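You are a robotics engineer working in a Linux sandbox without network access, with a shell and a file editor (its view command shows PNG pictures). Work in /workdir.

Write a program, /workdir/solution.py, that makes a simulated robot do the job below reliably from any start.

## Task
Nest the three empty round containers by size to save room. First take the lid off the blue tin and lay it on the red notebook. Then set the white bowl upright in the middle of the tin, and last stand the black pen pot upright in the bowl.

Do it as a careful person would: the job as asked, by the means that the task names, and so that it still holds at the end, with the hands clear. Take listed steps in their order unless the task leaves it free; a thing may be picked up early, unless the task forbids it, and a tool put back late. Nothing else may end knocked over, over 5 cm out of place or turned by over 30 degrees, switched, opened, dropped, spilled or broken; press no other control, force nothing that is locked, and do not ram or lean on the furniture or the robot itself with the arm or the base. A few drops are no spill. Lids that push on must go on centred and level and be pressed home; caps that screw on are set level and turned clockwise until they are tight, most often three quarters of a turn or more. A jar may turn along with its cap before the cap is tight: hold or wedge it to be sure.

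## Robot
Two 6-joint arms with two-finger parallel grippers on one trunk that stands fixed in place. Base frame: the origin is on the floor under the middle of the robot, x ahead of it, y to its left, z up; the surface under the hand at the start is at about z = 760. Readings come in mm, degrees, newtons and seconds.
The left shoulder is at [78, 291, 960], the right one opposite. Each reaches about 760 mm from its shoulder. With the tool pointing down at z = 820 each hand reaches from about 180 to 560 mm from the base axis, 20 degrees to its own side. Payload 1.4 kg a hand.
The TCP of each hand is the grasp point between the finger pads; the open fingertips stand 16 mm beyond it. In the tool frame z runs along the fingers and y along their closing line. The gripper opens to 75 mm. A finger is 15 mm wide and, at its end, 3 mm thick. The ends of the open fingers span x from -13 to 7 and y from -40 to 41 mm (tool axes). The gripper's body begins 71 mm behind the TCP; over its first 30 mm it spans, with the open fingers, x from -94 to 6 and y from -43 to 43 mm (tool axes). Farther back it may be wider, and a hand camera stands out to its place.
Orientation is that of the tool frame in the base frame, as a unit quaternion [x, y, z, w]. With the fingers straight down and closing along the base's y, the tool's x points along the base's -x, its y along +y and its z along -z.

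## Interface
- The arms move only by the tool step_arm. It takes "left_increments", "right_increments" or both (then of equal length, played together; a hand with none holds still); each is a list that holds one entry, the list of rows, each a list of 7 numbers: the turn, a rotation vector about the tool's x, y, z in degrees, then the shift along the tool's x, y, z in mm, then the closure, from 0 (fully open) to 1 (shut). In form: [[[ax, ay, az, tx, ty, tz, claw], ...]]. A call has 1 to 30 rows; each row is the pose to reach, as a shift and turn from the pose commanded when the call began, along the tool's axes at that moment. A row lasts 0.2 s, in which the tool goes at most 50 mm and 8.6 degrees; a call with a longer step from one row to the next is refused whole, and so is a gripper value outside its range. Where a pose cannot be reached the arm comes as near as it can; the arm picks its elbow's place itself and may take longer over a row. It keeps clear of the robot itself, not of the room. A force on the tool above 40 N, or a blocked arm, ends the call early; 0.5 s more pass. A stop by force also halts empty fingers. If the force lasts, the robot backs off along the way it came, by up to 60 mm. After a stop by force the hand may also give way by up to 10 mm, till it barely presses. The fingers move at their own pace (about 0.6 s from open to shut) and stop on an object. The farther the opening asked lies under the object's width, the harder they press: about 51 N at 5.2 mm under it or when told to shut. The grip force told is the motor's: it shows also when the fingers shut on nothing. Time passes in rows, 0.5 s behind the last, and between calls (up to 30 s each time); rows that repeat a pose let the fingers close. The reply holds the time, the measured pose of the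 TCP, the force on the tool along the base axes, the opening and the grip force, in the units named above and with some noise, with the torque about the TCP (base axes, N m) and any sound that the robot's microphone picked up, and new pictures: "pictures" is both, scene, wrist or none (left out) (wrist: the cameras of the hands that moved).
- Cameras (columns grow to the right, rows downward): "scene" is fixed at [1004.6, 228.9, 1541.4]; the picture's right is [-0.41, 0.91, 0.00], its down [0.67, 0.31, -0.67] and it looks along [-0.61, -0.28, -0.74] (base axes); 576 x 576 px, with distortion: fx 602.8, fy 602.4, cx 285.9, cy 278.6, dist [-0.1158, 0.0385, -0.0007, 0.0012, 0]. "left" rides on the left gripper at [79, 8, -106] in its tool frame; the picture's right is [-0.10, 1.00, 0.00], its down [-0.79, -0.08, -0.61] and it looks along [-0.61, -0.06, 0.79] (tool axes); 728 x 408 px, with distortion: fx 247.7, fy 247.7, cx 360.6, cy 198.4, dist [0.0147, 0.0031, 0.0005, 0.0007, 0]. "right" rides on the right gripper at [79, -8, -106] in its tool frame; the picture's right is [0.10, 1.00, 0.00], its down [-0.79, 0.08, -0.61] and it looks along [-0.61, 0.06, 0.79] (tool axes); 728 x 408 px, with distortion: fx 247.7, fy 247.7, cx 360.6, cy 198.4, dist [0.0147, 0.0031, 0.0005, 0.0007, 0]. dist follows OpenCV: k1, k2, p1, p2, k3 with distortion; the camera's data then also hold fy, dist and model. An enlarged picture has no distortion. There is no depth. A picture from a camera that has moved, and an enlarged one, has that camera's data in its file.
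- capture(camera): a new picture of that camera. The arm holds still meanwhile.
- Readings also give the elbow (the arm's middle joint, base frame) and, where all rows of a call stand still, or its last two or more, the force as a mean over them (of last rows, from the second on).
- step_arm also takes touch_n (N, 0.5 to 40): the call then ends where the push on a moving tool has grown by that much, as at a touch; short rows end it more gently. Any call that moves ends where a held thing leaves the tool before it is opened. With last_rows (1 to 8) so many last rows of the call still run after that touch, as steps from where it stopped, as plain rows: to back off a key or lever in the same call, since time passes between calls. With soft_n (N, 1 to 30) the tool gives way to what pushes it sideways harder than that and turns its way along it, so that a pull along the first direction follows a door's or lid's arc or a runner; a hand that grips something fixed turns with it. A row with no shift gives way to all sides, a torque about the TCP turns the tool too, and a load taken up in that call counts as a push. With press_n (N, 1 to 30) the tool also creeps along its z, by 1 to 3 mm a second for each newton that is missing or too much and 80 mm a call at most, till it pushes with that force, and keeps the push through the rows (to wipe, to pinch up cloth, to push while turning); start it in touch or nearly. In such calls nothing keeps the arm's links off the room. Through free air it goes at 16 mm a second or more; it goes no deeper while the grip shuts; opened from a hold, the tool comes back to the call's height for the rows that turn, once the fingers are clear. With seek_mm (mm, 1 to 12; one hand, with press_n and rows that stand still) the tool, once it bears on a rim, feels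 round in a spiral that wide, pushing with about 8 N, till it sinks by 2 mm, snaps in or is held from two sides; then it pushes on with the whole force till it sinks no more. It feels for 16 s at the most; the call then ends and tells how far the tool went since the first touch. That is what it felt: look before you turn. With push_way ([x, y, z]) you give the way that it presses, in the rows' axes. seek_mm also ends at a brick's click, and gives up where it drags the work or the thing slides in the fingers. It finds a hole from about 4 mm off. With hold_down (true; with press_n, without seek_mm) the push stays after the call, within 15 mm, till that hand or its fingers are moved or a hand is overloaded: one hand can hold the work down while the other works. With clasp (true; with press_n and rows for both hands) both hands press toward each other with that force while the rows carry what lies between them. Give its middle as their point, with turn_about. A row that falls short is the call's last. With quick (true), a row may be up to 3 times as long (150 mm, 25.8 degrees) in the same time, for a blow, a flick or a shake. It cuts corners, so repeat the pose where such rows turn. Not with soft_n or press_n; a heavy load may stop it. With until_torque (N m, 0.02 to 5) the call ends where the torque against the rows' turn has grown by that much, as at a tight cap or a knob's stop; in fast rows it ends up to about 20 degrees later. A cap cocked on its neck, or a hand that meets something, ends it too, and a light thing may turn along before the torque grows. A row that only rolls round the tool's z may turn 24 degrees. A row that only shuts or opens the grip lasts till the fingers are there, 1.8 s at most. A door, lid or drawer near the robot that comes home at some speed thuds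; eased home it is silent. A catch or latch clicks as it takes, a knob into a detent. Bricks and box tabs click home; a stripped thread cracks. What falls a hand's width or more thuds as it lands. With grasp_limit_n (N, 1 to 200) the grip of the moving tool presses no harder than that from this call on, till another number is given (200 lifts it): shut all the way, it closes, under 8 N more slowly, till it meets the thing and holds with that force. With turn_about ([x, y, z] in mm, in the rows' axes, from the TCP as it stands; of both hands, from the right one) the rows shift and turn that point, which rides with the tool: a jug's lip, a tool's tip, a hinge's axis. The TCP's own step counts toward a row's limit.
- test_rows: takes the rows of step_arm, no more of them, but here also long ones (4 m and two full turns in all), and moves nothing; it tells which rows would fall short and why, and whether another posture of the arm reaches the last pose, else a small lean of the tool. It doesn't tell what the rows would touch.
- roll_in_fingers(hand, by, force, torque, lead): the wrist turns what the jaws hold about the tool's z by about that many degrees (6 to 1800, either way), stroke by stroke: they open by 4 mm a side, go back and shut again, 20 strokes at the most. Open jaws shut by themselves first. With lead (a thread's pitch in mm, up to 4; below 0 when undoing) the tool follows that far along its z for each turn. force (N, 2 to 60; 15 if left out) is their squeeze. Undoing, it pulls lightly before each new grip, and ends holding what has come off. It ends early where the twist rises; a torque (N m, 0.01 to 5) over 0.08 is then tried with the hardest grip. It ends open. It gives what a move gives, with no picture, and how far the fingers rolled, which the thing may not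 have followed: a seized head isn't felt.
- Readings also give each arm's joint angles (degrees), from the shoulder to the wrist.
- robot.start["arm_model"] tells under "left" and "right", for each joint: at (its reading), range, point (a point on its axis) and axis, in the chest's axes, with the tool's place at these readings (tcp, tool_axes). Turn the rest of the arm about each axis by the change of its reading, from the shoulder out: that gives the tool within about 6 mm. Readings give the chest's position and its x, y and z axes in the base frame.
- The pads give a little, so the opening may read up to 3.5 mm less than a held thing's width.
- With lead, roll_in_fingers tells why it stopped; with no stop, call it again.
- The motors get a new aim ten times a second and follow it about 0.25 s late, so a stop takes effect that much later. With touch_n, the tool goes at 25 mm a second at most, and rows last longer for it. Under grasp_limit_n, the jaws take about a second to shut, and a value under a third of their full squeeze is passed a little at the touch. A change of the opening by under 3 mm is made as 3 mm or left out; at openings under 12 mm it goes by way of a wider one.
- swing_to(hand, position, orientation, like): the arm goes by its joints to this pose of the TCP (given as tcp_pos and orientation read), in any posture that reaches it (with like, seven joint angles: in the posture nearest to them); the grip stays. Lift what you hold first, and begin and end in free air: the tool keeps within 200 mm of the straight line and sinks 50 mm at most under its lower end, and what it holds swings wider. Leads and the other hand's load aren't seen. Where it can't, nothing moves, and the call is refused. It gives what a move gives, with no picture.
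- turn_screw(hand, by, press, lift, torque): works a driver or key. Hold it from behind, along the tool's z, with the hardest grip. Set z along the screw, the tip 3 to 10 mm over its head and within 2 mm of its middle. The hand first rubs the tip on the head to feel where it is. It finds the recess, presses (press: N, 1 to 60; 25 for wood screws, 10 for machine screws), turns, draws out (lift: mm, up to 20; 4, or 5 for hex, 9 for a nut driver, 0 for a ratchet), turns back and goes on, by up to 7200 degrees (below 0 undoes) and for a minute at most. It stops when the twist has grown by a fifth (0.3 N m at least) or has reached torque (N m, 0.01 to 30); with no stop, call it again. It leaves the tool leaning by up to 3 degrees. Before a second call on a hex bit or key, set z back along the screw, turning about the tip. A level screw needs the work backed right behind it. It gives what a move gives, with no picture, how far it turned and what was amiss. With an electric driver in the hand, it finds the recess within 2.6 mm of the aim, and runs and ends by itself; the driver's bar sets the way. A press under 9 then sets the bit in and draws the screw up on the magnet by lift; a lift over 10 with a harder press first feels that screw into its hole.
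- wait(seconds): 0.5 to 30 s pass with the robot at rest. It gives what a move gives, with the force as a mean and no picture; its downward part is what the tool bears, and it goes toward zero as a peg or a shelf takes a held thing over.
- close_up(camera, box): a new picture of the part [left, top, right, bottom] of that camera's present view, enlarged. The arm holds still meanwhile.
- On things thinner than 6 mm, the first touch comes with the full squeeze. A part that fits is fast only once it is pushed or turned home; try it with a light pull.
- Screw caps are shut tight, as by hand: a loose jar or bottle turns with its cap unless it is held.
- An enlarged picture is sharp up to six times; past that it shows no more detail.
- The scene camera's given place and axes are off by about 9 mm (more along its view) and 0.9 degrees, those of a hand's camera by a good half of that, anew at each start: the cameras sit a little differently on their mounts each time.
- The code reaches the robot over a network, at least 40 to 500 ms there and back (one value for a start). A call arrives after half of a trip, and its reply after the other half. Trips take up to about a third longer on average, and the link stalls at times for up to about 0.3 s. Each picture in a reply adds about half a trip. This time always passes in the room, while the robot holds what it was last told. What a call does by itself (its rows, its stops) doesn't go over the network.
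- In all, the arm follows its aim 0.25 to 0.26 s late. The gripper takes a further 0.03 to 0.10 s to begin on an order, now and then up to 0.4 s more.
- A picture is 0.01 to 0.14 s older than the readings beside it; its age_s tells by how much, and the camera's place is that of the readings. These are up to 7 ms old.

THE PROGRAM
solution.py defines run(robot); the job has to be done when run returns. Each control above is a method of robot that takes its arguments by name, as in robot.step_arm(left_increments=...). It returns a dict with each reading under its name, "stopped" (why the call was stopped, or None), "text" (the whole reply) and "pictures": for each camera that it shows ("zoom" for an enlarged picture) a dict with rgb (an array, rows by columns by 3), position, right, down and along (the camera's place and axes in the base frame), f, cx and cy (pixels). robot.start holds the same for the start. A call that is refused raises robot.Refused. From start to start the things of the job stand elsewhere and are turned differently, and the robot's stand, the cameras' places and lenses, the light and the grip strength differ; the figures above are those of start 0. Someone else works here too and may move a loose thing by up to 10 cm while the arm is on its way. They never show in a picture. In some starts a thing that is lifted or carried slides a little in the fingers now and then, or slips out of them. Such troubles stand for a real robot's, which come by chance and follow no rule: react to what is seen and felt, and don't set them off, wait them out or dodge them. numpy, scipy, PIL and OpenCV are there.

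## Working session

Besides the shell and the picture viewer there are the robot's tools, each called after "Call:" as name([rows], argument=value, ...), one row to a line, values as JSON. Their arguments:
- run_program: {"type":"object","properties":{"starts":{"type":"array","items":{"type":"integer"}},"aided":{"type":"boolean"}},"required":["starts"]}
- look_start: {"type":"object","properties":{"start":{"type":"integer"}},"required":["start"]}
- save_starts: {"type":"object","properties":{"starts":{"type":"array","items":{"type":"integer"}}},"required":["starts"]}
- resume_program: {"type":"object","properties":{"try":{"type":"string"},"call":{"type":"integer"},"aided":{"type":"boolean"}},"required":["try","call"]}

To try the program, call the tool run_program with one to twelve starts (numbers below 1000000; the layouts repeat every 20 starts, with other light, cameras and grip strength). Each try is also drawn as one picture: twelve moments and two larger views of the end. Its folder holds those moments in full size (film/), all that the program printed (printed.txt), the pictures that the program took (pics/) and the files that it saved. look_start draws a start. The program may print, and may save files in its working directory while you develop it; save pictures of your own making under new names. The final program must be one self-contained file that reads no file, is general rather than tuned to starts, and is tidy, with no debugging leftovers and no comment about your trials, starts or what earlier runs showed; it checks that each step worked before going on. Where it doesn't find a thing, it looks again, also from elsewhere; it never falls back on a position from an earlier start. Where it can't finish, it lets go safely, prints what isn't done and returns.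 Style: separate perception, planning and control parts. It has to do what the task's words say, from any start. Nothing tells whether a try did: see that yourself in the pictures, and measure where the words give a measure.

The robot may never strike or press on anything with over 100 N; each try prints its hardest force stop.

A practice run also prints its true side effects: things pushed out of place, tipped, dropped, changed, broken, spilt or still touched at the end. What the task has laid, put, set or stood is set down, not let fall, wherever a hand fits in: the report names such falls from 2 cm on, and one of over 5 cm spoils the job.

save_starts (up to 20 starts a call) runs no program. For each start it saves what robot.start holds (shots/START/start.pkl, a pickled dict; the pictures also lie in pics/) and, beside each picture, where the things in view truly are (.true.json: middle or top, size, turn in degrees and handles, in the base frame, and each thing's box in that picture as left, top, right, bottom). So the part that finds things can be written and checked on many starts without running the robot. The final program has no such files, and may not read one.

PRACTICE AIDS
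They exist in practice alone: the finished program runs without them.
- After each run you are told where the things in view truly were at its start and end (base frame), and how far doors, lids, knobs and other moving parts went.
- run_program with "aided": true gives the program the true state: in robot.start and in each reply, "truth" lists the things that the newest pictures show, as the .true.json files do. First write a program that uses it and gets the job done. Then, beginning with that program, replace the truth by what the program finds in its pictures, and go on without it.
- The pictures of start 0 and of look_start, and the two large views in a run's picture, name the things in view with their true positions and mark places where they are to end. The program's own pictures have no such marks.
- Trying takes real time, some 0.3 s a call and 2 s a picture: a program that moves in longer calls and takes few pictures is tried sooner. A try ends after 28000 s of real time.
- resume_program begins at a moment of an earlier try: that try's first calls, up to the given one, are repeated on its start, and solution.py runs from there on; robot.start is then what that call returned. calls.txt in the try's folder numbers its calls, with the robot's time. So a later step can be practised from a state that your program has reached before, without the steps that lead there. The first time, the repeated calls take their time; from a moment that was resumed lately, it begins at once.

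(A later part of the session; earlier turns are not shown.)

```bash
cd /workdir && ls runs | tail -20 && cat dev/harness.py && cat dev/drops.py dev/mkdrops.py && cat dev/common.py dev/replay.py dev/show.py
```

```text
011_start7
012_start10
012_start13
012_start14
012_start15
012_start16
012_start17
012_start18
012_start19
012_start2
012_start5
013_start0
013_start16
013_start17
013_start18
013_start3
014_start1
014_start4
014_start6
014_start8


# ---- development harness (not part of the final program) ----
import pickle, time, traceback, zlib
np.set_printoptions(precision=1, suppress=True, linewidth=200)
_LOG=[];_OUT=open('trace.txt','w');_S={'n':0,'truth':{},'t0':time.time(),'clock':0}
_NAMES={'lid':'lid','tin':'notions tin','bowl':'button bowl','pen pot':'pen pot','notebook':'notebook'}
def _p(*a): _OUT.write(f"[{_S['n']} {_S['clock']:.0f}s] "+' '.join(str(x) for x in a)+'\n');_OUT.flush()
_print=print
def print(*a):
    _p('PRINT',*a);_S['np']=_S.get('np',0)+1
    if _S['np']<6 or not a[0].startswith('Setback'): _print(f"[{_S['n']}]",a[0][:90] if not a[0].startswith('Done') else 'Done')
def _tr(name):
    o=_S['truth'].get(_NAMES.get(name))
    if not o: return ''
    return f"T {np.array(o['centre'])} foot {o['foot_top_z'][0]} tilt {o.get('tilt')}"
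class _Robot:
    def __init__(s,r): s.r=r;s.start=r.start;s.Refused=r.Refused;s._t(r.start)
    def _t(s,rep):
        for o in rep.get('truth') or []:
            if 'foot_top_z' in o: _S['truth'][o['name']]=o
        if 'clock' in rep: _S['clock']=rep['clock']
    def __getattr__(s,k):
        f=getattr(s.r,k)
        def g(**kw):
            _S['n']+=1
            try: rep=f(**kw)
            except s.r.Refused as e: _p('REFUSED',k,e);raise
            s._t(rep)
            if rep.get('stopped'): _p('STOPPED',k,rep['stopped'],'|',rep['text'][-300:].replace('\n',' '))
            if 'sound' in rep.get('text','').lower(): _p('SOUND',[l for l in rep['text'].split('\n') if 'sound' in l.lower()])
            if k in('capture','close_up'): _S['pic']=(_S['n'],kw['camera'],k)
            if k=='step_arm':
                h='left' if 'left_increments' in kw else 'right'
                _LOG.append(('step',_S['n'],kw,{a:b for a,b in rep.items() if a not in('pictures','text')}))
            return rep
        return g
_View=View.__init__
def _vi(self,picture,correction=np.eye(4)):
    _View(self,picture,correction);self.tag=_S.get('pic');self.args=(picture,correction)
View.__init__=_vi
_locate=locate;_seen={}
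def locate(view,thing,expected,spread,*a,**k):
    t=time.time();g=_locate(view,thing,expected,spread,*a,**k)
    if thing.name=='fingers':
        _p('  fingers',f'{g.support:.2f}',place(inverse(expected)@g.pose));return g
    if 1:
        pic={a:b for a,b in view.args[0].items() if a!='rgb'};key=id(view.args[0]['rgb']),view.tag
        if key not in _seen: _seen[key]=cv2.imencode('.png',np.ascontiguousarray(view.args[0]['rgb']))[1]
        _LOG.append(('locate',_S['n'],dict(png=_seen[key],pic=pic,corr=view.args[1],free=zlib.compress(view.free.tobytes()),things={t.name:p for t,p in view.things.items()},
            name='seated' if thing is SEATED_LID else thing.name,expected=expected,spread=spread,res=(g.pose,g.seen,g.support,g.score,bool(g)),truth=dict(_S['truth']),tag=view.tag)))
    _p('  locate',view.tag and view.tag[1],'seated' if thing is SEATED_LID else thing.name,'OK' if g else 'FAIL',place(g.pose),f'lean {lean(g.pose):.1f} d',thing.middle(g.pose)-thing.middle(expected),
       f'dt {angle_between(g.pose[:3,2],expected[:3,2]):.1f} seen {g.seen:.2f} sup {g.support:.2f} sc {g.score:.2f} {time.time()-t:.1f}s',_tr(thing.name))
    return g
def _wrap(cls,name,after=None):
    f=getattr(cls,name)
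    def g(self,*a,**k):
        if after is None: _p(name,*[x.name for x in a if isinstance(x,Thing)])
        r=f(self,*a,**k)
        if after: _p(' ',name,after(self,r,*a))
        return r
    setattr(cls,name,g)
for _n in ('pick_up','set_down','put_aside','look_around','give_up'): _wrap(Job,_n)
_wrap(Arm,'set_fingers',lambda s,r,*a:f'{a} width {s.width}')
_wrap(Arm,'learn',lambda s,r,*a:f'{s.hand} err {s.kinematics.error}')
_wrap(Arm,'settle',lambda s,r,*a:f'{place(s.pose)} miss {place(s.pose)-place(a[0])} {turn_vector(inverse(a[0])@s.pose)} slack {s.kinematics.slack(a[0]):.0f} trim {s.trim}')
_wrap(Arm,'unload',lambda s,r,*a:f'{place(s.pose)}')
_wrap(Planner,'grasps',lambda s,r,*a:[(g.hand,round(float(g.cost),1),round(float(180-lean(g.tool)))) for g in r[:3]])
_wrap(Eyes,'search',lambda s,r,*a:f'{a[0].name} missing {[t.name for t in s.missing]}')
_wrap(Eyes,'survey',lambda s,r,*a:str([t.name for t in s.missing])+' '.join(f'{t.name} {place(p)} {lean(p):.1f};' for t,p in s.poses.items()))
_run=run
def run(robot):
    try: _run(_Robot(robot))
    except BaseException: _p(traceback.format_exc());_print(traceback.format_exc()[-600:])
    finally:
        pickle.dump(_LOG,open('log.pkl','wb'));_print('calls',_S['n'],'clock',_S['clock'],'real',int(time.time()-_S['t0']))

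# ---- recovery test: let go of a thing at a share of its way ----
_PLANS={(476,-37):{}, }
_DROPS=DROPS_HERE
_sd=Job.set_down
def _set_down(self,goal,seat=None):
    load=self.load;plan=_S.setdefault('plan',None)
    if plan is None:
        key=tuple(int(round(v)) for v in self.eyes.robot.start['pictures']['scene']['position'][:0])
        t=_S['truth0'];plan=_S['plan']=dict(min(_DROPS,key=lambda d:length(np.array(d[0])-t))[1])
    if seat is not None and load.thing.name in plan:
        share,tilt=plan.pop(load.thing.name);arm=load.arm
        way=self.planner.carry(arm.hand,load.thing,load.hold,arm.pose,goal,self.poses)
        way=way[:int(share*40)+1];arm.follow(way,16.0)
        if tilt: arm.follow(moved(arm.pose@turn(X,tilt),15*Z),16.0)
        _p('DROP',load.thing.name,place(load.pose))
        arm.bear()
        try: arm.set_fingers(45.0)
        except Setback: pass
        try: arm.follow(moved(arm.pose,30*Z));arm.set_fingers(0.0)
        except Setback: pass
        raise Setback('test drop')
    return _sd(self,goal,seat)
Job.set_down=_set_down
_run2=run
def run(robot):
    o={x['name']:x for x in robot.start['truth']};_S['truth0']=np.array(o['pen pot']['centre'][:2]);_run2(robot)
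# mkdrops.py start:thing=share[/tilt],... 
import sys,json,subprocess
N={'l':'lid','b':'bowl','p':'pen pot'};D=[]
for a in sys.argv[1:]:
    s,r=a.split(':');t={o['name']:o for o in json.load(open(f'/workdir/shots/{int(s)%20}/pics/000_scene.true.json'))['things']}
    D.append((t['pen pot']['centre'][:2],{N[x[0]]:(float((x[2:]+'/0').split('/')[0]),float((x[2:]+'/0').split('/')[1])) for x in r.split(',')}))
subprocess.run('/workdir/dev/build.sh');open('/workdir/solution.py','a').write(open('/workdir/dev/drops.py').read().replace('DROPS_HERE',repr(D)))
import pickle,json,time,sys,glob
sys.path.insert(0,'/workdir/dev')
from mont import *
exec(''.join(open(f).read() for f in sorted(glob.glob('/workdir/src/[a-%s]*.py'%globals().get('UPTO','f')))))
np.set_printoptions(precision=1, suppress=True, linewidth=200)
NAMES={LID:'lid',SEATED_LID:'lid',TIN:'notions tin',BOWL:'button bowl',POT:'pen pot',NOTEBOOK:'notebook'}
def truth(r): return {o['name']:o for o in r['truth'] if 'foot_top_z' in o}
def tpose(r,k):
    o=truth(r)[NAMES[k]];return pose_of(o['centre'][:2]+[o['foot_top_z'][0]])
def start(s):
    st=pickle.load(open(f'/workdir/shots/{s}/start.pkl','rb'));st['truth']=json.load(open(f'/workdir/shots/{s}/pics/000_scene.true.json'))['things'];return st
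def toolpose(r,hand): return pose_of(r[hand+'_tcp_pos'],Rotation.from_quat(r[hand+'_orientation']).as_matrix())
def draw(view,thing,pose,col=(0,255,0),im=None):
    if im is None:
        im=view.rgb.astype(np.uint8).copy();im[view.free==0]=im[view.free==0]//4*3+np.uint8([40,0,40])
    e=edges_of(thing,pose,view)
    for p,s in zip(view.project(e.middles),view.sees(e.middles,thing)):
        if np.abs(p).max()<5000: cv2.circle(im,(int(round(p[0]*8)),int(round(p[1]*8))),10,col if s else (255,0,0),-1,cv2.LINE_AA,3)
    return im
from common import *
import zlib
THINGS={'lid':LID,'seated':SEATED_LID,'tin':TIN,'bowl':BOWL,'pen pot':POT,'notebook':NOTEBOOK}
def load(run): return pickle.load(open(glob.glob(f'/workdir/runs/{run}/log.pkl')[0],'rb'))
def view_of(d):
    pic=dict(d['pic']);pic['rgb']=cv2.imdecode(d['png'],1)
    v=View(pic,d['corr']);v.free=np.frombuffer(zlib.decompress(d['free']),np.uint8).reshape(v.free.shape).copy()
    v.things={THINGS[k]:p for k,p in d['things'].items()};return v
def locates(log): return [(e[1],e[2]) for e in log if e[0]=='locate']
def steps(log): return [e[1:] for e in log if e[0]=='step']
# show.py out cols run:call[:thing] ...
from replay import *
ims=[];logs={}
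for a in sys.argv[3:]:
    run,n,*th=a.split(':')
    if run not in logs: logs[run]=locates(load(run))
    ds=[d for m,d in logs[run] if m==int(n)]
    v=view_of(ds[0]);im=None
    for d in ds:
        if not th or th[0]==d['name']: im=draw(v,THINGS[d['name']],d['res'][0],(0,255,0) if d['res'][4] else (255,255,0),im)
    s=min(408/im.shape[0],728/im.shape[1]);im=cv2.resize(im,None,fx=s,fy=s,interpolation=cv2.INTER_AREA)
    cv2.putText(im,a,(4,14),0,0.5,(255,255,255),1);ims.append(im)
c=int(sys.argv[2]);W=max(i.shape[1] for i in ims)
ims=[np.pad(i,((0,408-i.shape[0]),(0,W-i.shape[1]),(0,0))) for i in ims];ims+=[ims[0]*0]*(-len(ims)%c)
cv2.imwrite(sys.argv[1],np.vstack([np.hstack(ims[i:i+c]) for i in range(0,len(ims),c)])[...,::-1])
```

```bash
cd /workdir && cat runs/014_start4/printed.txt | cut -c1-200 | tail -30; echo; cat runs/014_start6/printed.txt | cut -c1-200 | tail -30; wc -l runs/014_start*/trace.txt
```

```text
[26] Setback: test drop.
[26] Setback: the lid is no longer in the hand.
[91] Setback: test drop.
[91] Setback: the bowl is no longer in the hand.
[121] Setback: test drop.
[445] Done
calls 445 clock 1081.2 real 1821

[27] Setback: test drop.
[27] Setback: the lid is no longer in the hand.
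[92] Setback: the left arm stopped: stopped in row 11 (left hand): the held thing left the tool
[92] Setback: the bowl is no longer in the hand.
[171] Setback: test drop.
[230] Done
calls 230 clock 457.5 real 702
   311 runs/014_start1/trace.txt
   583 runs/014_start4/trace.txt
   286 runs/014_start6/trace.txt
   260 runs/014_start8/trace.txt
  1440 total
```

```bash
cd /workdir && grep -n "DROP pen" -A 70 runs/014_start4/trace.txt | cut -c1-215
```

```text
150:[118 239s] DROP pen pot [509.2 -50.1 866. ]
151-[119 241s]   set_fingers (45.0,) width 45.2
152-[121 245s]   set_fingers (0.0,) width 0.0
153-[121 245s] PRINT Setback: test drop.
154-[121 245s] PRINT Setback: the pen pot is no longer in the hand.
155-[121 245s] look_around
156-[124 254s]   locate scene lid OK [ 398.8 -271.6  772.2] lean 0.2 d [-0.5  0.4 -0.8] dt 0.2 seen 1.00 sup 0.99 sc 2.18 0.2s T [ 398. -279.  790.] foot 773.0 tilt 0
157-[125 254s]   locate scene tin OK [477.1 -31.6 761.9] lean 1.0 d [ 1.1 -1.6  1.9] dt 1.0 seen 0.57 sup 0.94 sc 1.98 0.2s T [475. -38. 785.] foot 760.0 tilt 0
158-[126 254s]   locate scene bowl OK [477.2 -23.8 764.6] lean 0.7 d [-1.8  2.  -2.4] dt 0.7 seen 0.76 sup 1.00 sc 1.93 0.2s T [477. -33. 801.] foot 766.0 tilt 0
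159-[127 254s]   locate scene pen pot FAIL [510.  -59.3 905. ] lean 6.5 d [-4.7 -0.7  4. ] dt 6.6 seen 1.00 sup 0.17 sc 0.16 0.4s T [470. -34. 833.] foot 767.0 tilt 59
160-[130 254s]   locate scene pen pot FAIL [479.4 -91.4 744.4] lean 0.9 d [ 16.9 -15.4 -15.7] dt 0.9 seen 0.75 sup 0.22 sc 0.21 0.3s T [470. -34. 833.] foot 767.0 tilt 59
161-[131 254s]   locate scene pen pot FAIL [481.1 -94.8 747.7] lean 1.8 d [-24.  -26.1 -12.4] dt 1.8 seen 0.75 sup 0.17 sc 0.22 0.3s T [470. -34. 833.] foot 767.0 tilt 59
162-[132 254s]   locate scene pen pot FAIL [475.6 -10.8 762.9] lean 12.4 d [-13.6  -5.5   0.7] dt 12.4 seen 0.57 sup 0.50 sc 0.42 0.3s T [470. -34. 833.] foot 767.0 tilt 59
163-[133 254s]   locate scene pen pot FAIL [504.   36.  813.3] lean 94.6 d [ 2.  -7.3  4.7] dt 7.2 seen 0.61 sup 0.38 sc 0.26 0.3s T [470. -34. 833.] foot 767.0 tilt 59
164-[134 254s]   locate scene pen pot FAIL [477.3 -38.5 789.8] lean 85.0 d [ 1.8  3.  -3. ] dt 7.1 seen 0.46 sup 0.34 sc 0.17 0.5s T [470. -34. 833.] foot 767.0 tilt 59
165-[135 254s]   locate scene pen pot FAIL [ 874.3 -142.3  841.5] lean 95.1 d [ -4.1 -28.3  32.1] dt 6.0 seen 1.00 sup 0.43 sc 0.74 0.3s T [470. -34. 833.] foot 767.0 tilt 59
166-[136 254s]   locate scene pen pot FAIL [438.2   7.8 824. ] lean 98.6 d [ 18.4 -19.3   8.9] dt 8.6 seen 0.73 sup 0.50 sc 0.45 0.3s T [470. -34. 833.] foot 767.0 tilt 59
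167-[137 254s]   locate scene pen pot FAIL [510.4 -62.1 907. ] lean 6.1 d [-5.3 -4.6  6.1] dt 6.1 seen 1.00 sup 0.23 sc 0.17 0.3s T [470. -34. 833.] foot 767.0 tilt 59
168-[138 254s]   locate scene pen pot FAIL [508.2 -58.2 812.7] lean 82.5 d [-3.7  3.8  2.4] dt 0.6 seen 0.75 sup 0.48 sc 0.46 0.3s T [470. -34. 833.] foot 767.0 tilt 59
169-[139 254s]   locate scene pen pot FAIL [416.4   3.4 779.9] lean 51.1 d [ -6.5   7.2 -10.7] dt 1.3 seen 0.48 sup 0.50 sc 0.51 0.3s T [470. -34. 833.] foot 767.0 tilt 59
170-[139 254s]   search pen pot missing ['pen pot', 'notebook']
171-[139 254s]   search notebook missing ['pen pot']
172-[139 254s]   survey ['pen pot']tin [476.3 -30.8 760. ] 0.0; lid [ 399.3 -272.   773. ] 0.0; bowl [479.1 -26.7 767. ] 0.0; pen pot [512.1 -48.1 900.3] 0.6; notebook [ 400. -272.  773.] 0.0;
173-[140 254s]   locate scene lid OK [ 398.7 -271.6  772.2] lean 0.2 d [-0.5  0.4 -0.8] dt 0.2 seen 1.00 sup 0.99 sc 2.18 0.2s T [ 398. -279.  790.] foot 773.0 tilt 0
174-[141 254s]   locate scene tin OK [477.3 -31.9 762.3] lean 1.0 d [ 1.4 -1.9  2.3] dt 1.0 seen 0.57 sup 0.94 sc 1.97 0.2s T [475. -38. 785.] foot 760.0 tilt 0
175-[142 254s]   locate scene bowl OK [477.2 -23.8 764.5] lean 0.7 d [-1.6  2.2 -2.5] dt 0.7 seen 0.74 sup 1.00 sc 1.99 0.2s T [477. -33. 801.] foot 766.0 tilt 0
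176-[143 254s]   locate scene pen pot FAIL [499.3 -63.6 902. ] lean 5.6 d [-18.   -8.2   1.2] dt 5.5 seen 1.00 sup 0.18 sc 0.19 0.4s T [470. -34. 833.] foot 767.0 tilt 59
177-[146 254s]   locate scene pen pot FAIL [478.  -87.8 741.1] lean 0.8 d [ 14.8 -12.9 -18.9] dt 0.8 seen 0.74 sup 0.17 sc 0.21 0.4s T [470. -34. 833.] foot 767.0 tilt 59
178-[147 254s]   locate scene pen pot FAIL [486.3 -95.6 765.1] lean 5.7 d [-20.6 -31.5   4.7] dt 5.7 seen 0.77 sup 0.22 sc 0.23 0.3s T [470. -34. 833.] foot 767.0 tilt 59
179-[148 254s]   locate scene pen pot FAIL [474.5 -16.  763.4] lean 9.4 d [-12.6  -3.1   2.1] dt 9.4 seen 0.57 sup 0.44 sc 0.38 0.3s T [470. -34. 833.] foot 767.0 tilt 59
180-[149 254s]   locate scene pen pot FAIL [503.6  24.8 824.8] lean 92.7 d [ 11.  -21.8  19.3] dt 2.8 seen 0.74 sup 0.36 sc 0.25 0.3s T [470. -34. 833.] foot 767.0 tilt 59
181-[150 254s]   locate scene pen pot FAIL [438.7   6.8 825. ] lean 98.6 d [ 19.1 -20.1   9.9] dt 8.6 seen 0.73 sup 0.49 sc 0.45 0.4s T [470. -34. 833.] foot 767.0 tilt 59
182-[151 254s]   locate scene pen pot FAIL [486.5 -61.9 803.3] lean 84.3 d [ 13.5 -20.7  11.7] dt 6.7 seen 0.53 sup 0.30 sc 0.36 0.4s T [470. -34. 833.] foot 767.0 tilt 59
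183-[152 254s]   locate scene pen pot FAIL [404.  -55.8 774.6] lean 88.2 d [ 11.8 -30.2 -23.4] dt 3.9 seen 0.34 sup 0.33 sc 0.10 0.3s T [470. -34. 833.] foot 767.0 tilt 59
184-[153 254s]   locate scene pen pot FAIL [508.9 -55.6 902.4] lean 7.6 d [-4.   5.3  1.2] dt 7.9 seen 1.00 sup 0.19 sc 0.15 0.4s T [470. -34. 833.] foot 767.0 tilt 59
185-[154 254s]   locate scene pen pot FAIL [439.5 -18.7 813.3] lean 53.2 d [ 4.9 -5.1  5.8] dt 0.6 seen 0.91 sup 0.47 sc 0.38 0.3s T [470. -34. 833.] foot 767.0 tilt 59
186-[155 254s]   locate scene pen pot FAIL [438.3   6.6 828.2] lean 101.9 d [ 1.2 -1.1  0.2] dt 1.3 seen 0.71 sup 0.45 sc 0.47 0.3s T [470. -34. 833.] foot 767.0 tilt 59
187-[155 254s]   search pen pot missing ['pen pot', 'notebook']
188-[155 254s]   search notebook missing ['pen pot']
189-[155 254s]   survey ['pen pot']tin [476.2 -30.7 760. ] 0.0; lid [ 399.3 -272.   773. ] 0.0; bowl [479.1 -26.8 767. ] 0.0; pen pot [512.1 -48.1 900.3] 0.6; notebook [ 400. -272.  773.] 0.0;
190-[157 326s]   locate left pen pot FAIL [ 848.  -175.3  726.7] lean 1.5 d [-23.  -13.  -33.4] dt 1.5 seen 1.00 sup 0.42 sc 0.43 0.1s T [470. -34. 833.] foot 767.0 tilt 59
191-[157 326s]   locate left pen pot FAIL [ 848.4 -261.6  760.5] lean 5.0 d [-3.2 -2.6  0.2] dt 5.0 seen 1.00 sup 0.39 sc 0.39 0.1s T [470. -34. 833.] foot 767.0 tilt 59
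192-[157 326s]   locate left pen pot FAIL [ 836.3 -287.8  758.1] lean 2.5 d [  4.2 -10.8  -2. ] dt 2.5 seen 0.84 sup 0.48 sc 0.41 0.1s T [470. -34. 833.] foot 767.0 tilt 59
193-[157 326s]   locate left pen pot FAIL [1112.2 -503.8  800.4] lean 89.1 d [ 0.7 -0.7  0.9] dt 2.8 seen 0.71 sup 0.47 sc 0.80 0.1s T [470. -34. 833.] foot 767.0 tilt 59
194-[157 326s]   locate left pen pot OK [1153.2 -471.6  798.6] lean 90.6 d [ 3.7 -2.8 -3.4] dt 1.0 seen 1.00 sup 0.60 sc 0.54 0.1s T [470. -34. 833.] foot 767.0 tilt 59
195-[157 326s]   locate left pen pot OK [1067.3 -456.5  818.4] lean 88.6 d [ 0.2 -6.  19.6] dt 2.6 seen 0.68 sup 0.59 sc 0.74 0.1s T [470. -34. 833.] foot 767.0 tilt 59
196-[157 326s]   locate left pen pot OK [ 997.5 -517.4  799.5] lean 91.1 d [ 1.5  3.  -3.3] dt 4.9 seen 0.78 sup 0.56 sc 0.53 0.1s T [470. -34. 833.] foot 767.0 tilt 59
197-[157 326s]   search pen pot missing []
198-[158 342s] pick_up pen pot
199-[158 342s]   grasps []
200-[158 342s] PRINT Setback: no hand can take the pen pot to its place.
201-[158 342s] look_around
202-[159 342s]   locate scene lid OK [ 398.7 -271.6  772.2] lean 0.2 d [-0.6  0.4 -0.8] dt 0.2 seen 1.00 sup 0.99 sc 2.18 0.2s T [ 398. -279.  790.] foot 773.0 tilt 0
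203-[160 342s]   locate scene tin OK [477.1 -31.7 761.9] lean 1.0 d [ 1.3 -1.7  1.9] dt 1.0 seen 0.57 sup 0.93 sc 1.97 0.2s T [475. -38. 785.] foot 760.0 tilt 0
204-[161 342s]   locate scene bowl OK [477.1 -23.8 764.5] lean 0.7 d [-1.6  2.2 -2.5] dt 0.7 seen 1.00 sup 1.00 sc 2.10 0.2s T [477. -33. 801.] foot 766.0 tilt 0
205-[162 342s]   locate scene pen pot FAIL [1093.7 -455.3  821.8] lean 88.6 d [26.3  1.2  3.4] dt 0.0 seen 0.00 sup 0.00 sc 0.00 0.1s T [470. -34. 833.] foot 767.0 tilt 59
206-[165 342s]   locate scene pen pot FAIL [479.  -90.4 743.3] lean 0.8 d [ 16.3 -14.5 -16.7] dt 0.8 seen 0.76 sup 0.18 sc 0.20 0.3s T [470. -34. 833.] foot 767.0 tilt 59
207-[166 342s]   locate scene pen pot FAIL [484.3 -93.5 763.5] lean 6.4 d [-21.7 -30.1   2.9] dt 6.4 seen 0.76 sup 0.22 sc 0.22 0.3s T [470. -34. 833.] foot 767.0 tilt 59
208-[167 342s]   locate scene pen pot FAIL [468.   -9.5 756.8] lean 7.8 d [-15.9   1.9  -4. ] dt 7.8 seen 0.55 sup 0.44 sc 0.44 0.3s T [470. -34. 833.] foot 767.0 tilt 59
209-[168 342s]   locate scene pen pot FAIL [502.8  37.1 816.7] lean 97.6 d [ 1.2 -5.8  3.2] dt 9.4 seen 0.61 sup 0.36 sc 0.22 0.3s T [470. -34. 833.] foot 767.0 tilt 59
210-[169 342s]   locate scene pen pot FAIL [476.1 -44.2 799.8] lean 90.8 d [ 3.1 -2.4 -2.5] dt 3.7 seen 0.50 sup 0.38 sc 0.30 0.2s T [470. -34. 833.] foot 767.0 tilt 59
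211-[170 342s]   locate scene pen pot FAIL [432.9  18.2 810.5] lean 92.4 d [ 11.5 -12.1   5.6] dt 3.0 seen 0.58 sup 0.52 sc 0.49 0.3s T [470. -34. 833.] foot 767.0 tilt 59
212-[171 342s]   locate scene pen pot FAIL [406.2 -49.  776.9] lean 88.2 d [ 10.  -17.5 -21.1] dt 2.1 seen 0.29 sup 0.37 sc 0.11 0.2s T [470. -34. 833.] foot 767.0 tilt 59
213-[172 342s]   locate scene pen pot FAIL [1108.3 -454.6  823.7] lean 88.6 d [41.   1.9  5.3] dt 0.0 seen 0.00 sup 0.00 sc 0.00 0.1s T [470. -34. 833.] foot 767.0 tilt 59
214-[172 342s]   search pen pot missing ['pen pot', 'notebook']
215-[172 342s]   search notebook missing ['pen pot']
216-[172 342s]   survey ['pen pot']tin [476.3 -30.8 760. ] 0.0; lid [ 399.3 -272.   773. ] 0.0; bowl [479.1 -26.8 767. ] 0.0; pen pot [1067.3 -456.5  818.4] 88.6; notebook [ 400. -272.  773.] 0.0;
217-[173 342s]   locate scene lid OK [ 398.7 -271.6  772.2] lean 0.2 d [-0.5  0.4 -0.8] dt 0.2 seen 1.00 sup 0.99 sc 2.18 0.2s T [ 398. -279.  790.] foot 773.0 tilt 0
218-[174 342s]   locate scene tin OK [477.3 -31.9 762.3] lean 1.0 d [ 1.4 -1.9  2.3] dt 1.0 seen 0.57 sup 0.93 sc 1.97 0.2s T [475. -38. 785.] foot 760.0 tilt 0
219-[175 342s]   locate scene bowl OK [477.2 -23.8 764.5] lean 0.7 d [-1.6  2.2 -2.5] dt 0.7 seen 1.00 sup 1.00 sc 2.10 0.2s T [477. -33. 801.] foot 766.0 tilt 0
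220-[176 342s]   locate scene pen pot FAIL [1093.7 -455.3  821.8] lean 88.6 d [26.3  1.2  3.4] dt 0.0 seen 0.00 sup 0.00 sc 0.00 0.1s T [470. -34. 833.] foot 767.0 tilt 59
```

```bash
cd /workdir && grep -n "DROP pen" -A 45 runs/014_start6/trace.txt | cut -c1-215
```

```text
200:[168 329s] DROP pen pot [ 625.3 -150.3  848.5]
201-[169 331s]   set_fingers (45.0,) width 45.6
202-[171 335s]   set_fingers (0.0,) width 0.0
203-[171 335s] PRINT Setback: test drop.
204-[171 335s] PRINT Setback: the pen pot is no longer in the hand.
205-[171 335s] look_around
206-[174 344s]   locate scene lid OK [ 289.5 -342.9  771.9] lean 0.1 d [-1.1 -0.4 -1.1] dt 0.1 seen 1.00 sup 0.96 sc 1.94 0.2s T [ 289. -340.  790.] foot 773.0 tilt 0
207-[175 344s]   locate scene tin OK [475.5 -39.2 763.1] lean 1.8 d [ 2.5 -0.1  3.1] dt 1.8 seen 0.37 sup 0.95 sc 1.84 0.2s T [475. -37. 785.] foot 760.0 tilt 0
208-[176 344s]   locate scene bowl OK [473.3 -38.5 766.8] lean 0.9 d [-0.2 -0.1 -0.2] dt 0.9 seen 0.77 sup 0.97 sc 2.10 0.2s T [474. -37. 801.] foot 767.0 tilt 0
209-[177 344s]   locate scene pen pot FAIL [ 622.3 -165.6  877.2] lean 26.2 d [  9.8 -16.   -4.2] dt 1.3 seen 1.00 sup 0.18 sc 0.12 0.3s T [ 632. -146.  809.] foot 760.0 tilt 0
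210-[180 344s]   locate scene pen pot OK [ 632.  -147.6  759.8] lean 0.4 d [-0.5  0.  -0.2] dt 0.4 seen 1.00 sup 0.70 sc 0.83 0.3s T [ 632. -146.  809.] foot 760.0 tilt 0
211-[181 344s]   locate scene pen pot OK [ 631.9 -147.7  759.9] lean 0.4 d [-52.6  -4.1  -0.1] dt 0.4 seen 0.85 sup 0.66 sc 0.80 0.3s T [ 632. -146.  809.] foot 760.0 tilt 0
212-[182 344s]   locate scene pen pot FAIL [476.1 -33.4 772.6] lean 3.2 d [15.6  1.5 12.4] dt 3.2 seen 0.74 sup 0.17 sc 0.19 0.3s T [ 632. -146.  809.] foot 760.0 tilt 0
213-[183 344s]   locate scene pen pot FAIL [503.5 -48.2 803.8] lean 92.2 d [  5.8 -14.4  -0.8] dt 2.2 seen 0.53 sup 0.20 sc 0.21 0.3s T [ 632. -146.  809.] foot 760.0 tilt 0
214-[184 344s]   locate scene pen pot FAIL [404.5 -29.9 797.3] lean 88.0 d [ 6.4 -1.4 -0.5] dt 6.4 seen 0.58 sup 0.17 sc 0.17 0.3s T [ 632. -146.  809.] foot 760.0 tilt 0
215-[185 344s]   locate scene pen pot FAIL [ 230.2 -421.4  809.2] lean 89.5 d [13.3 -2.6  9.1] dt 2.6 seen 0.77 sup 0.14 sc 0.17 0.3s T [ 632. -146.  809.] foot 760.0 tilt 0
216-[186 344s]   locate scene pen pot FAIL [ 204.8 -366.8  790. ] lean 86.1 d [ -5.4 -12.6  -4.5] dt 6.3 seen 0.63 sup 0.19 sc 0.19 0.3s T [ 632. -146.  809.] foot 760.0 tilt 0
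217-[187 344s]   locate scene pen pot FAIL [ 613.5 -106.1  885.3] lean 23.1 d [-3.4 39.5  6.1] dt 4.4 seen 0.90 sup 0.22 sc 0.29 0.3s T [ 632. -146.  809.] foot 760.0 tilt 0
218-[188 344s]   locate scene pen pot OK [ 631.8 -147.7  759.6] lean 0.4 d [-0.7  0.1 -1.6] dt 0.1 seen 1.00 sup 0.72 sc 0.83 0.3s T [ 632. -146.  809.] foot 760.0 tilt 0
219-[189 344s]   locate scene pen pot OK [ 631.7 -147.7  759.4] lean 0.4 d [-0.7  0.  -1.5] dt 0.1 seen 1.00 sup 0.70 sc 0.81 0.3s T [ 632. -146.  809.] foot 760.0 tilt 0
220-[189 344s]   search pen pot missing ['notebook']
221-[189 344s]   search notebook missing []
222-[189 344s]   survey []tin [474.5 -38.9 760. ] 0.0; lid [ 290.6 -342.5  773. ] 0.0; bowl [473.5 -39.6 767. ] 0.0; pen pot [ 631.6 -148.   760. ] 0.0; notebook [ 284. -344.  773.] 0.0;
223-[189 344s] pick_up pen pot
224-[189 344s]   grasps [('right', 1.7, 35), ('right', 1.8, 35), ('right', 2.0, 40)]
225-[191 376s]   locate right pen pot OK [ 629.  -149.3  756.6] lean 1.0 d [-4.2 -1.1 -3.5] dt 1.0 seen 1.00 sup 0.84 sc 0.72 0.2s T [ 632. -146.  809.] foot 760.0 tilt 0
226-[191 376s]   learn right err [ 0.2 -0.2  1.   5.4 -1.4 -2.  20.4 -0.3 -2.5]
227-[193 384s]   settle [ 604.2 -114.7  895.4] miss [-3.   1.7  1. ] [-0.  -0.2 -0.1] slack 32 trim [-0.2  0.5 -0.9  0.5  0.1 -0.1]
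228-[194 384s]   locate right pen pot OK [ 631.2 -148.6  761.3] lean 0.5 d [-0.1 -1.3  1.3] dt 0.5 seen 0.74 sup 0.71 sc 0.63 0.2s T [ 632. -146.  809.] foot 760.0 tilt 0
229-[194 384s]   learn right err [ 0.3 -0.1  1.   5.2 -1.6 -2.2 20.1  1.1 -2.7]
230-[197 394s]   settle [ 608.3 -114.9  855.5] miss [-0.9  0.4  0.4] [-0.   0.2 -0.3] slack 39 trim [-0.5  0.8 -1.   0.4  0.  -0. ]
231-[198 394s]   locate right pen pot OK [ 632.7 -148.5  760.4] lean 0.5 d [ 1.  -1.3  0.4] dt 0.5 seen 0.81 sup 0.65 sc 0.57 0.2s T [ 632. -146.  809.] foot 760.0 tilt 0
232-[198 394s]   learn right err [ 0.4 -0.1  1.1  5.4 -1.9 -2.4 19.7  2.4 -2.7]
233-[200 401s]   settle [ 609.2 -115.6  853.8] miss [-0.  -0.4 -1.3] [ 0.1 -0.  -0.3] slack 39 trim [-0.5  0.8 -1.2  0.7 -0.2  0. ]
234-[201 403s]   set_fingers (0.0,) width 5.1
235-[202 406s]   settle [ 606.5 -114.4  873.9] miss [-2.7  1.7 -4.9] [-0.3  0.5 -0.2] slack 34 trim [0. 0. 0. 0. 0. 0.]
236-[203 406s]   locate right pen pot OK [ 631.7 -144.9  778.1] lean 1.6 d [ 0.8  3.2 -1.9] dt 1.9 seen 0.83 sup 0.68 sc 0.57 0.2s T [ 634. -144.  824.] foot 773.0 tilt 2
237-[203 406s]   locate right pen pot FAIL [ 656.8 -128.4  792.1] lean 18.2 d [3.1 2.1 6.2] dt 2.4 seen 0.80 sup 0.33 sc 0.26 0.2s T [ 634. -144.  824.] foot 773.0 tilt 2
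238-[203 406s]   locate right pen pot OK [ 631.8 -144.9  778.1] lean 1.7 d [ 0.8  3.3 -2.4] dt 7.4 seen 0.82 sup 0.70 sc 0.57 0.2s T [ 634. -144.  824.] foot 773.0 tilt 2
239-[203 406s]   locate right pen pot OK [ 631.8 -145.   778. ] lean 1.7 d [ 0.9  3.3 -1.6] dt 9.0 seen 0.83 sup 0.70 sc 0.56 0.2s T [ 634. -144.  824.] foot 773.0 tilt 2
240-[203 406s]   locate right pen pot FAIL [ 598.2 -166.2  779.7] lean 22.1 d [-1.4 -0.  -6.1] dt 1.6 seen 0.56 sup 0.30 sc 0.26 0.2s T [ 634. -144.  824.] foot 773.0 tilt 2
241-[204 406s]   locate scene pen pot OK [ 635.  -146.6  775.2] lean 2.0 d [ 1.9 -2.7 -3. ] dt 1.0 seen 0.91 sup 0.69 sc 0.85 0.3s T [ 634. -144.  824.] foot 773.0 tilt 2
242-[204 406s]   learn right err [ 0.3  0.1  1.2  4.6 -1.9 -2.2 19.8  0.8 -3. ]
243-[204 406s] set_down bowl
244-[207 417s]   locate right pen pot OK [470.7 -36.7 868.1] lean 0.3 d [-0.2 -0.1 -0.8] dt 0.2 seen 0.83 sup 0.79 sc 0.89 0.2s T [470. -34. 915.] foot 866.0 tilt 1
245-[208 417s]   locate scene pen pot OK [468.3 -36.2 865.3] lean 0.8 d [-2.3 -0.6 -2.8] dt 0.7 seen 0.92 sup 0.79 sc 0.85 0.3s T [470. -34. 915.] foot 866.0 tilt 1
```

```bash
cd /workdir && ls runs/014_start4/pics | sed -n 95,135p | tr '\n' ' '; cat runs/014_start4/pics/129_*.json | head -50; grep -n "pick_up pen pot" -B 22 runs/014_start4/trace.txt | tail -26 | cut -c1-200; grep "pen pot OK" runs/014_start4/trace.txt | cut -c1-200 | sed -n 1,60p
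```

```text
085_zoom.json 085_zoom.png 086_zoom.json 086_zoom.png 087_zoom.json 087_zoom.png 088_scene.json 088_scene.png 092_left.json 092_left.png 095_left.json 095_left.png 098_left.json 098_left.png 103_left.json 103_left.png 104_zoom.json 104_zoom.png 115_zoom.json 115_zoom.png 116_zoom.json 116_zoom.png 117_zoom.json 117_zoom.png 118_zoom.json 118_zoom.png 119_scene.json 119_scene.png 120_zoom.json 120_zoom.png 121_zoom.json 121_zoom.png 122_zoom.json 122_zoom.png 123_zoom.json 123_zoom.png 124_zoom.json 124_zoom.png 125_zoom.json 125_zoom.png 126_zoom.json {"position": [480.8, -226.8, 976.5], "right": [-0.4467, 0.8915, -0.0749], "down": [0.2184, 0.1898, 0.9573], "along": [0.8676, 0.4113, -0.2795], "f": 247.7, "cx": 360.6, "cy": 198.4, "fy": 247.7, "dist": [0.0147, 0.0031, 0.0005, 0.0007, 0], "model": "radial", "age_s": 0.055}503-[390 881s]   locate scene pen pot FAIL [1156.7 -508.3  806. ] lean 88.4 d [40.6  0.9  7.7] dt 0.0 seen 0.00 sup 0.00 sc 0.00 0.2s T [470. -34. 833.] foot 767.0 tilt 59
504-[390 881s]   search pen pot missing ['notebook']
505-[390 881s]   search notebook missing []
506-[390 881s]   survey []tin [476.2 -30.7 760. ] 0.0; lid [ 399.3 -272.   773. ] 0.0; bowl [479.1 -26.8 767. ] 0.0; pen pot [437.    8.9 823.7] 100.0; notebook [ 400. -272.  773.] 0.0;
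507:[390 881s] pick_up pen pot
508-[390 881s]   grasps []
509-[390 881s] PRINT Setback: no hand can take the pen pot to its place.
510-[390 881s] look_around
511-[391 881s]   locate scene lid OK [ 398.7 -271.6  772.2] lean 0.2 d [-0.5  0.4 -0.8] dt 0.2 seen 1.00 sup 0.99 sc 2.18 0.2s T [ 398. -279.  790.] foot 773.0 tilt 0
512-[392 881s]   locate scene tin OK [477.3 -31.9 762.3] lean 1.0 d [ 1.5 -2.   2.3] dt 1.0 seen 0.57 sup 0.94 sc 1.97 0.3s T [475. -38. 785.] foot 760.0 tilt 0
513-[393 881s]   locate scene bowl OK [477.2 -23.9 764.6] lean 0.7 d [-1.6  2.1 -2.4] dt 0.7 seen 0.81 sup 1.00 sc 2.06 0.2s T [477. -33. 801.] foot 766.0 tilt 0
514-[394 881s]   locate scene pen pot FAIL [437.5   8.1 824.3] lean 99.7 d [ 0.7 -0.7  1.1] dt 0.3 seen 0.73 sup 0.49 sc 0.47 0.5s T [470. -34. 833.] foot 767.0 tilt 59
515-[397 881s]   locate scene pen pot FAIL [479.8 -90.4 743.6] lean 0.4 d [ 16.1 -14.9 -16.4] dt 0.4 seen 0.75 sup 0.17 sc 0.23 0.5s T [470. -34. 833.] foot 767.0 tilt 59
516-[398 881s]   locate scene pen pot FAIL [482.2 -93.8 747.3] lean 0.5 d [-25.  -25.8 -12.7] dt 0.5 seen 0.76 sup 0.17 sc 0.23 0.4s T [470. -34. 833.] foot 767.0 tilt 59
517-[399 881s]   locate scene pen pot FAIL [467.6  -9.2 755.8] lean 8.3 d [-17.7   3.7  -5.2] dt 8.3 seen 0.55 sup 0.50 sc 0.40 0.4s T [470. -34. 833.] foot 767.0 tilt 59
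518-[400 881s]   locate scene pen pot FAIL [486.3 -60.6 801.6] lean 84.0 d [ 12.7 -19.3  10.4] dt 7.2 seen 0.53 sup 0.33 sc 0.33 0.4s T [470. -34. 833.] foot 767.0 tilt 59
519-[401 881s]   locate scene pen pot FAIL [492.2  48.4 800.6] lean 92.7 d [-2.   2.2 -4.7] dt 2.7 seen 0.47 sup 0.33 sc 0.16 0.4s T [470. -34. 833.] foot 767.0 tilt 59
520-[402 881s]   locate scene pen pot FAIL [438.1   7.8 824.1] lean 98.8 d [ 18.3 -19.2   8.8] dt 8.8 seen 0.69 sup 0.49 sc 0.48 0.4s T [470. -34. 833.] foot 767.0 tilt 59
521-[403 881s]   locate scene pen pot FAIL [ 874.3 -142.8  842.2] lean 95.2 d [ -4.1 -28.8  32.6] dt 6.0 seen 1.00 sup 0.42 sc 0.70 0.4s T [470. -34. 833.] foot 767.0 tilt 59
522-[404 881s]   locate scene pen pot FAIL [436.9   8.9 823.7] lean 99.9 d [0.  0.1 0.2] dt 0.2 seen 0.67 sup 0.52 sc 0.52 0.4s T [470. -34. 833.] foot 767.0 tilt 59
523-[405 881s]   locate scene pen pot OK [501.  -48.1 802.3] lean 58.4 d [-8.5  7.3  2.2] dt 7.1 seen 0.91 sup 0.57 sc 0.63 0.4s T [470. -34. 833.] foot 767.0 tilt 59
524-[406 881s]   locate scene pen pot FAIL [503.5 -52.3 808.5] lean 72.7 d [-3.8  2.8  7.5] dt 6.5 seen 0.75 sup 0.52 sc 0.54 0.5s T [470. -34. 833.] foot 767.0 tilt 59
525-[406 881s]   search pen pot missing ['notebook']
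526-[406 881s]   search notebook missing []
527-[406 881s]   survey []tin [476.2 -30.7 760. ] 0.0; lid [ 399.3 -272.   773. ] 0.0; bowl [479.1 -26.8 767. ] 0.0; pen pot [501.  -48.1 802.3] 58.4; notebook [ 400. -272.  773.] 0.0;
528:[406 881s] pick_up pen pot
[8 6s]   locate scene pen pot OK [ 679.1 -178.8  768.9] lean 0.3 d [ 2.7 -7.   8.9] dt 0.3 seen 1.00 sup 0.77 sc 0.85 0.3s T [ 674. -183.  809.] foot 760.0 tilt 0
[31 59s]   locate scene pen pot OK [ 674.7 -176.6  760. ] lean 0.3 d [-0.2  0.  -0. ] dt 0.3 seen 1.00 sup 0.80 sc 0.84 0.4s T [ 674. -183.  809.] foot 760.0 tilt 0
[72 125s]   locate scene pen pot OK [ 674.5 -176.7  759.9] lean 0.2 d [-0.1  0.1 -0.1] dt 0.2 seen 1.00 sup 0.79 sc 0.83 0.4s T [ 674. -183.  809.] foot 760.0 tilt 0
[97 192s]   locate scene pen pot OK [ 674.6 -176.6  759.9] lean 0.2 d [-0.   0.1 -0.1] dt 0.2 seen 1.00 sup 0.79 sc 0.83 0.4s T [ 674. -183.  809.] foot 760.0 tilt 0
[107 211s]   locate right pen pot OK [ 678.  -170.5  762.1] lean 0.9 d [2.8 5.  2.1] dt 0.9 seen 1.00 sup 0.81 sc 0.70 0.2s T [ 674. -183.  809.] foot 760.0 tilt 0
[109 214s]   locate right pen pot OK [ 677.2 -175.4  760.7] lean 0.4 d [2.6 0.7 0.7] dt 0.4 seen 0.64 sup 0.72 sc 0.70 0.2s T [ 674. -183.  809.] foot 760.0 tilt 0
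[111 219s]   locate right pen pot OK [ 673.8 -177.5  760.3] lean 0.7 d [-0.2  0.2  0.3] dt 0.7 seen 0.70 sup 0.80 sc 0.79 0.2s T [ 674. -183.  809.] foot 760.0 tilt 0
[115 228s]   locate right pen pot OK [ 676.7 -176.1  779.7] lean 1.5 d [2.9 2.7 0.3] dt 1.1 seen 0.75 sup 0.73 sc 0.73 0.4s T [ 676. -181.  827.] foot 777.0 tilt 1
[116 228s]   locate scene pen pot OK [ 676.3 -176.2  779. ] lean 1.2 d [-0.8 -0.6 -0.8] dt 0.4 seen 0.91 sup 0.77 sc 0.78 0.6s T [ 676. -181.  828.] foot 777.0 tilt 1
[157 326s]   locate left pen pot OK [1153.2 -471.6  798.6] lean 90.6 d [ 3.7 -2.8 -3.4] dt 1.0 seen 1.00 sup 0.60 sc 0.54 0.1s T [470. -34. 833.] foot 767.0 tilt 59
[157 326s]   locate left pen pot OK [1067.3 -456.5  818.4] lean 88.6 d [ 0.2 -6.  19.6] dt 2.6 seen 0.68 sup 0.59 sc 0.74 0.1s T [470. -34. 833.] foot 767.0 tilt 59
[157 326s]   locate left pen pot OK [ 997.5 -517.4  799.5] lean 91.1 d [ 1.5  3.  -3.3] dt 4.9 seen 0.78 sup 0.56 sc 0.53 0.1s T [470. -34. 833.] foot 767.0 tilt 59
[188 401s]   locate left pen pot OK [1111.  -501.4  779.4] lean 88.5 d [ -0.7   5.9 -19.2] dt 3.1 seen 0.83 sup 0.58 sc 0.57 0.1s T [470. -34. 833.] foot 767.0 tilt 59
[188 401s]   locate left pen pot OK [1149.1 -466.7  784.6] lean 92.3 d [ -0.9  -1.3 -20.1] dt 2.6 seen 1.00 sup 0.57 sc 0.47 0.1s T [470. -34. 833.] foot 767.0 tilt 59
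[201 415s]   locate scene pen pot OK [432.6  18.5 809.9] lean 92.3 d [ 15.2 -15.7   5.2] dt 2.9 seen 0.56 sup 0.55 sc 0.49 0.3s T [470. -34. 833.] foot 767.0 tilt 59
[237 519s]   locate left pen pot OK [1116.3 -508.   798.7] lean 88.3 d [-0.1 -3.8  0.5] dt 3.9 seen 0.83 sup 0.58 sc 0.76 0.1s T [470. -34. 833.] foot 767.0 tilt 59
[237 519s]   locate left pen pot OK [1154.8 -472.4  798.4] lean 90.5 d [ 5.4 -3.8 -3.3] dt 0.8 seen 1.00 sup 0.65 sc 0.54 0.1s T [470. -34. 833.] foot 767.0 tilt 59
[237 519s]   locate left pen pot OK [1067.9 -451.5  819.9] lean 89.6 d [ 3.1 -3.5 19.6] dt 0.5 seen 0.74 sup 0.59 sc 0.79 0.1s T [470. -34. 833.] foot 767.0 tilt 59
[268 605s]   locate left pen pot OK [1114.8 -507.   799. ] lean 88.3 d [ 1.9 -2.3  0.7] dt 4.2 seen 0.79 sup 0.58 sc 0.76 0.2s T [470. -34. 833.] foot 767.0 tilt 59
[268 605s]   locate left pen pot OK [1067.6 -448.2  781.3] lean 86.8 d [ -2.7   5.6 -14.5] dt 3.5 seen 1.00 sup 0.58 sc 0.57 0.2s T [470. -34. 833.] foot 767.0 tilt 59
[268 605s]   locate left pen pot OK [1153.8 -472.   798.4] lean 90.3 d [ 4.3 -3.3 -3.1] dt 0.8 seen 1.00 sup 0.60 sc 0.52 0.2s T [470. -34. 833.] foot 767.0 tilt 59
[299 695s]   locate left pen pot OK [1148.9 -465.2  785.8] lean 92.6 d [ -1.2   0.3 -19.5] dt 2.9 seen 1.00 sup 0.58 sc 0.51 0.2s T [470. -34. 833.] foot 767.0 tilt 59
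[330 783s]   locate left pen pot OK [1117.2 -511.2  798.1] lean 88.2 d [ 0.6 -2.8 -0. ] dt 4.1 seen 0.78 sup 0.56 sc 0.76 0.2s T [470. -34. 833.] foot 767.0 tilt 59
[330 783s]   locate left pen pot OK [1151.9 -472.3  798.9] lean 90.2 d [ 2.7 -3.9 -2.4] dt 0.4 seen 1.00 sup 0.77 sc 0.65 0.2s T [470. -34. 833.] foot 767.0 tilt 59
[330 783s]   locate left pen pot OK [ 950.1 -226.9  804.9] lean 90.4 d [-4.5  6.8  3.3] dt 1.9 seen 1.00 sup 0.65 sc 0.59 0.2s T [470. -34. 833.] foot 767.0 tilt 59
[361 864s]   locate left pen pot OK [1116.1 -509.2  798.4] lean 88.4 d [ 3.3 -0.6 -0. ] dt 4.1 seen 0.75 sup 0.56 sc 0.78 0.1s T [470. -34. 833.] foot 767.0 tilt 59
[361 864s]   locate left pen pot OK [1149.  -466.7  800.5] lean 90.3 d [ 2.3 -0.7 -1. ] dt 1.8 seen 1.00 sup 0.57 sc 0.52 0.1s T [470. -34. 833.] foot 767.0 tilt 59
[388 881s]   locate scene pen pot OK [437.    8.9 823.7] lean 100.0 d [ 17.3 -17.6   6.3] dt 10.0 seen 0.67 sup 0.56 sc 0.52 0.4s T [470. -34. 833.] foot 767.0 tilt 59
[405 881s]   locate scene pen pot OK [501.  -48.1 802.3] lean 58.4 d [-8.5  7.3  2.2] dt 7.1 seen 0.91 sup 0.57 sc 0.63 0.4s T [470. -34. 833.] foot 767.0 tilt 59
[409 996s]   locate left pen pot OK [506.5 -55.5 803.1] lean 58.7 d [ 5.6 -6.9  0.3] dt 0.4 seen 0.56 sup 0.94 sc 1.27 0.3s T [470. -34. 833.] foot 767.0 tilt 59
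[411 1000s]   locate left pen pot OK [502.5 -48.3 804.3] lean 58.4 d [ 1.5 -0.4  2.1] dt 0.2 seen 0.51 sup 0.86 sc 1.18 0.3s T [470. -34. 833.] foot 767.0 tilt 59
[413 1005s]   locate left pen pot OK [500.8 -49.7 803.9] lean 58.9 d [-0.8 -1.7  1. ] dt 0.5 seen 0.37 sup 0.87 sc 1.12 0.3s T [470. -34. 833.] foot 767.0 tilt 59
[417 1014s]   locate left pen pot OK [500.1 -43.7 823.9] lean 56.0 d [0.9 2.1 2.3] dt 2.3 seen 0.67 sup 0.84 sc 1.19 0.3s T [469. -33. 855.] foot 788.0 tilt 56
[418 1014s]   locate scene pen pot OK [503.1 -49.4 818. ] lean 55.7 d [ 3.5 -5.5 -5.4] dt 0.4 seen 0.93 sup 0.57 sc 0.64 0.4s T [469. -33. 856.] foot 788.0 tilt 56
[422 1033s]   locate left pen pot OK [480.7 -28.  876.8] lean 1.5 d [-0.   0.9  0.1] dt 1.4 seen 0.85 sup 0.74 sc 0.81 0.3s T [476. -39. 934.] foot 884.0 tilt 2
[423 1033s]   locate scene pen pot OK [476.  -29.  882.3] lean 1.6 d [-6.1 -1.9  5.5] dt 1.0 seen 0.89 sup 0.76 sc 1.00 0.4s T [477. -39. 934.] foot 884.0 tilt 2
[426 1044s]   locate left pen pot OK [478.5 -26.7 808.4] lean 0.4 d [-0.1 -0.2 -0. ] dt 0.4 seen 0.85 sup 0.70 sc 0.77 0.3s T [483. -40. 863.] foot 813.0 tilt 1
[426 1044s]   locate left pen pot OK [478.6 -27.3 808. ] lean 1.1 d [-0.2  0.7 -0.7] dt 7.3 seen 0.84 sup 0.64 sc 0.58 0.3s T [483. -40. 863.] foot 813.0 tilt 1
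[426 1044s]   locate left pen pot OK [478.5 -26.6 808.4] lean 0.5 d [0.1 0.1 0.4] dt 7.9 seen 0.84 sup 0.70 sc 0.78 0.3s T [483. -40. 863.] foot 813.0 tilt 1
[427 1044s]   locate scene pen pot OK [482.4 -30.1 810.9] lean 0.6 d [ 2.6 -3.3  2.5] dt 0.8 seen 0.92 sup 0.67 sc 0.80 0.5s T [483. -40. 862.] foot 813.0 tilt 1
[430 1054s]   locate left pen pot OK [480.  -27.6 790.2] lean 1.3 d [ 1.  -2.4 -0.1] dt 1.2 seen 0.88 sup 0.74 sc 0.77 0.3s T [478. -34. 840.] foot 791.0 tilt 1
[431 1054s]   locate scene pen pot OK [477.5 -22.5 787.6] lean 1.1 d [-2.5  5.4 -2.6] dt 0.2 seen 0.80 sup 0.74 sc 0.76 0.4s T [478. -34. 840.] foot 790.0 tilt 1
[434 1063s]   locate left pen pot OK [479.2 -26.5 782.2] lean 0.3 d [-0.1  0.5  0.2] dt 0.2 seen 0.77 sup 0.71 sc 0.90 0.3s T [477. -33. 830.] foot 781.0 tilt 1
[435 1063s]   locate scene pen pot OK [476.  -22.1 777.3] lean 0.1 d [-3.5  4.4 -4.9] dt 0.2 seen 0.75 sup 0.74 sc 0.79 0.4s T [477. -33. 830.] foot 780.0 tilt 1
[444 1081s]   locate scene pen pot OK [476.6 -24.  778.1] lean 0.8 d [-2.3  3.4 -4.2] dt 0.7 seen 0.83 sup 0.79 sc 0.90 0.4s T [477. -34. 830.] foot 780.0 tilt 1
```

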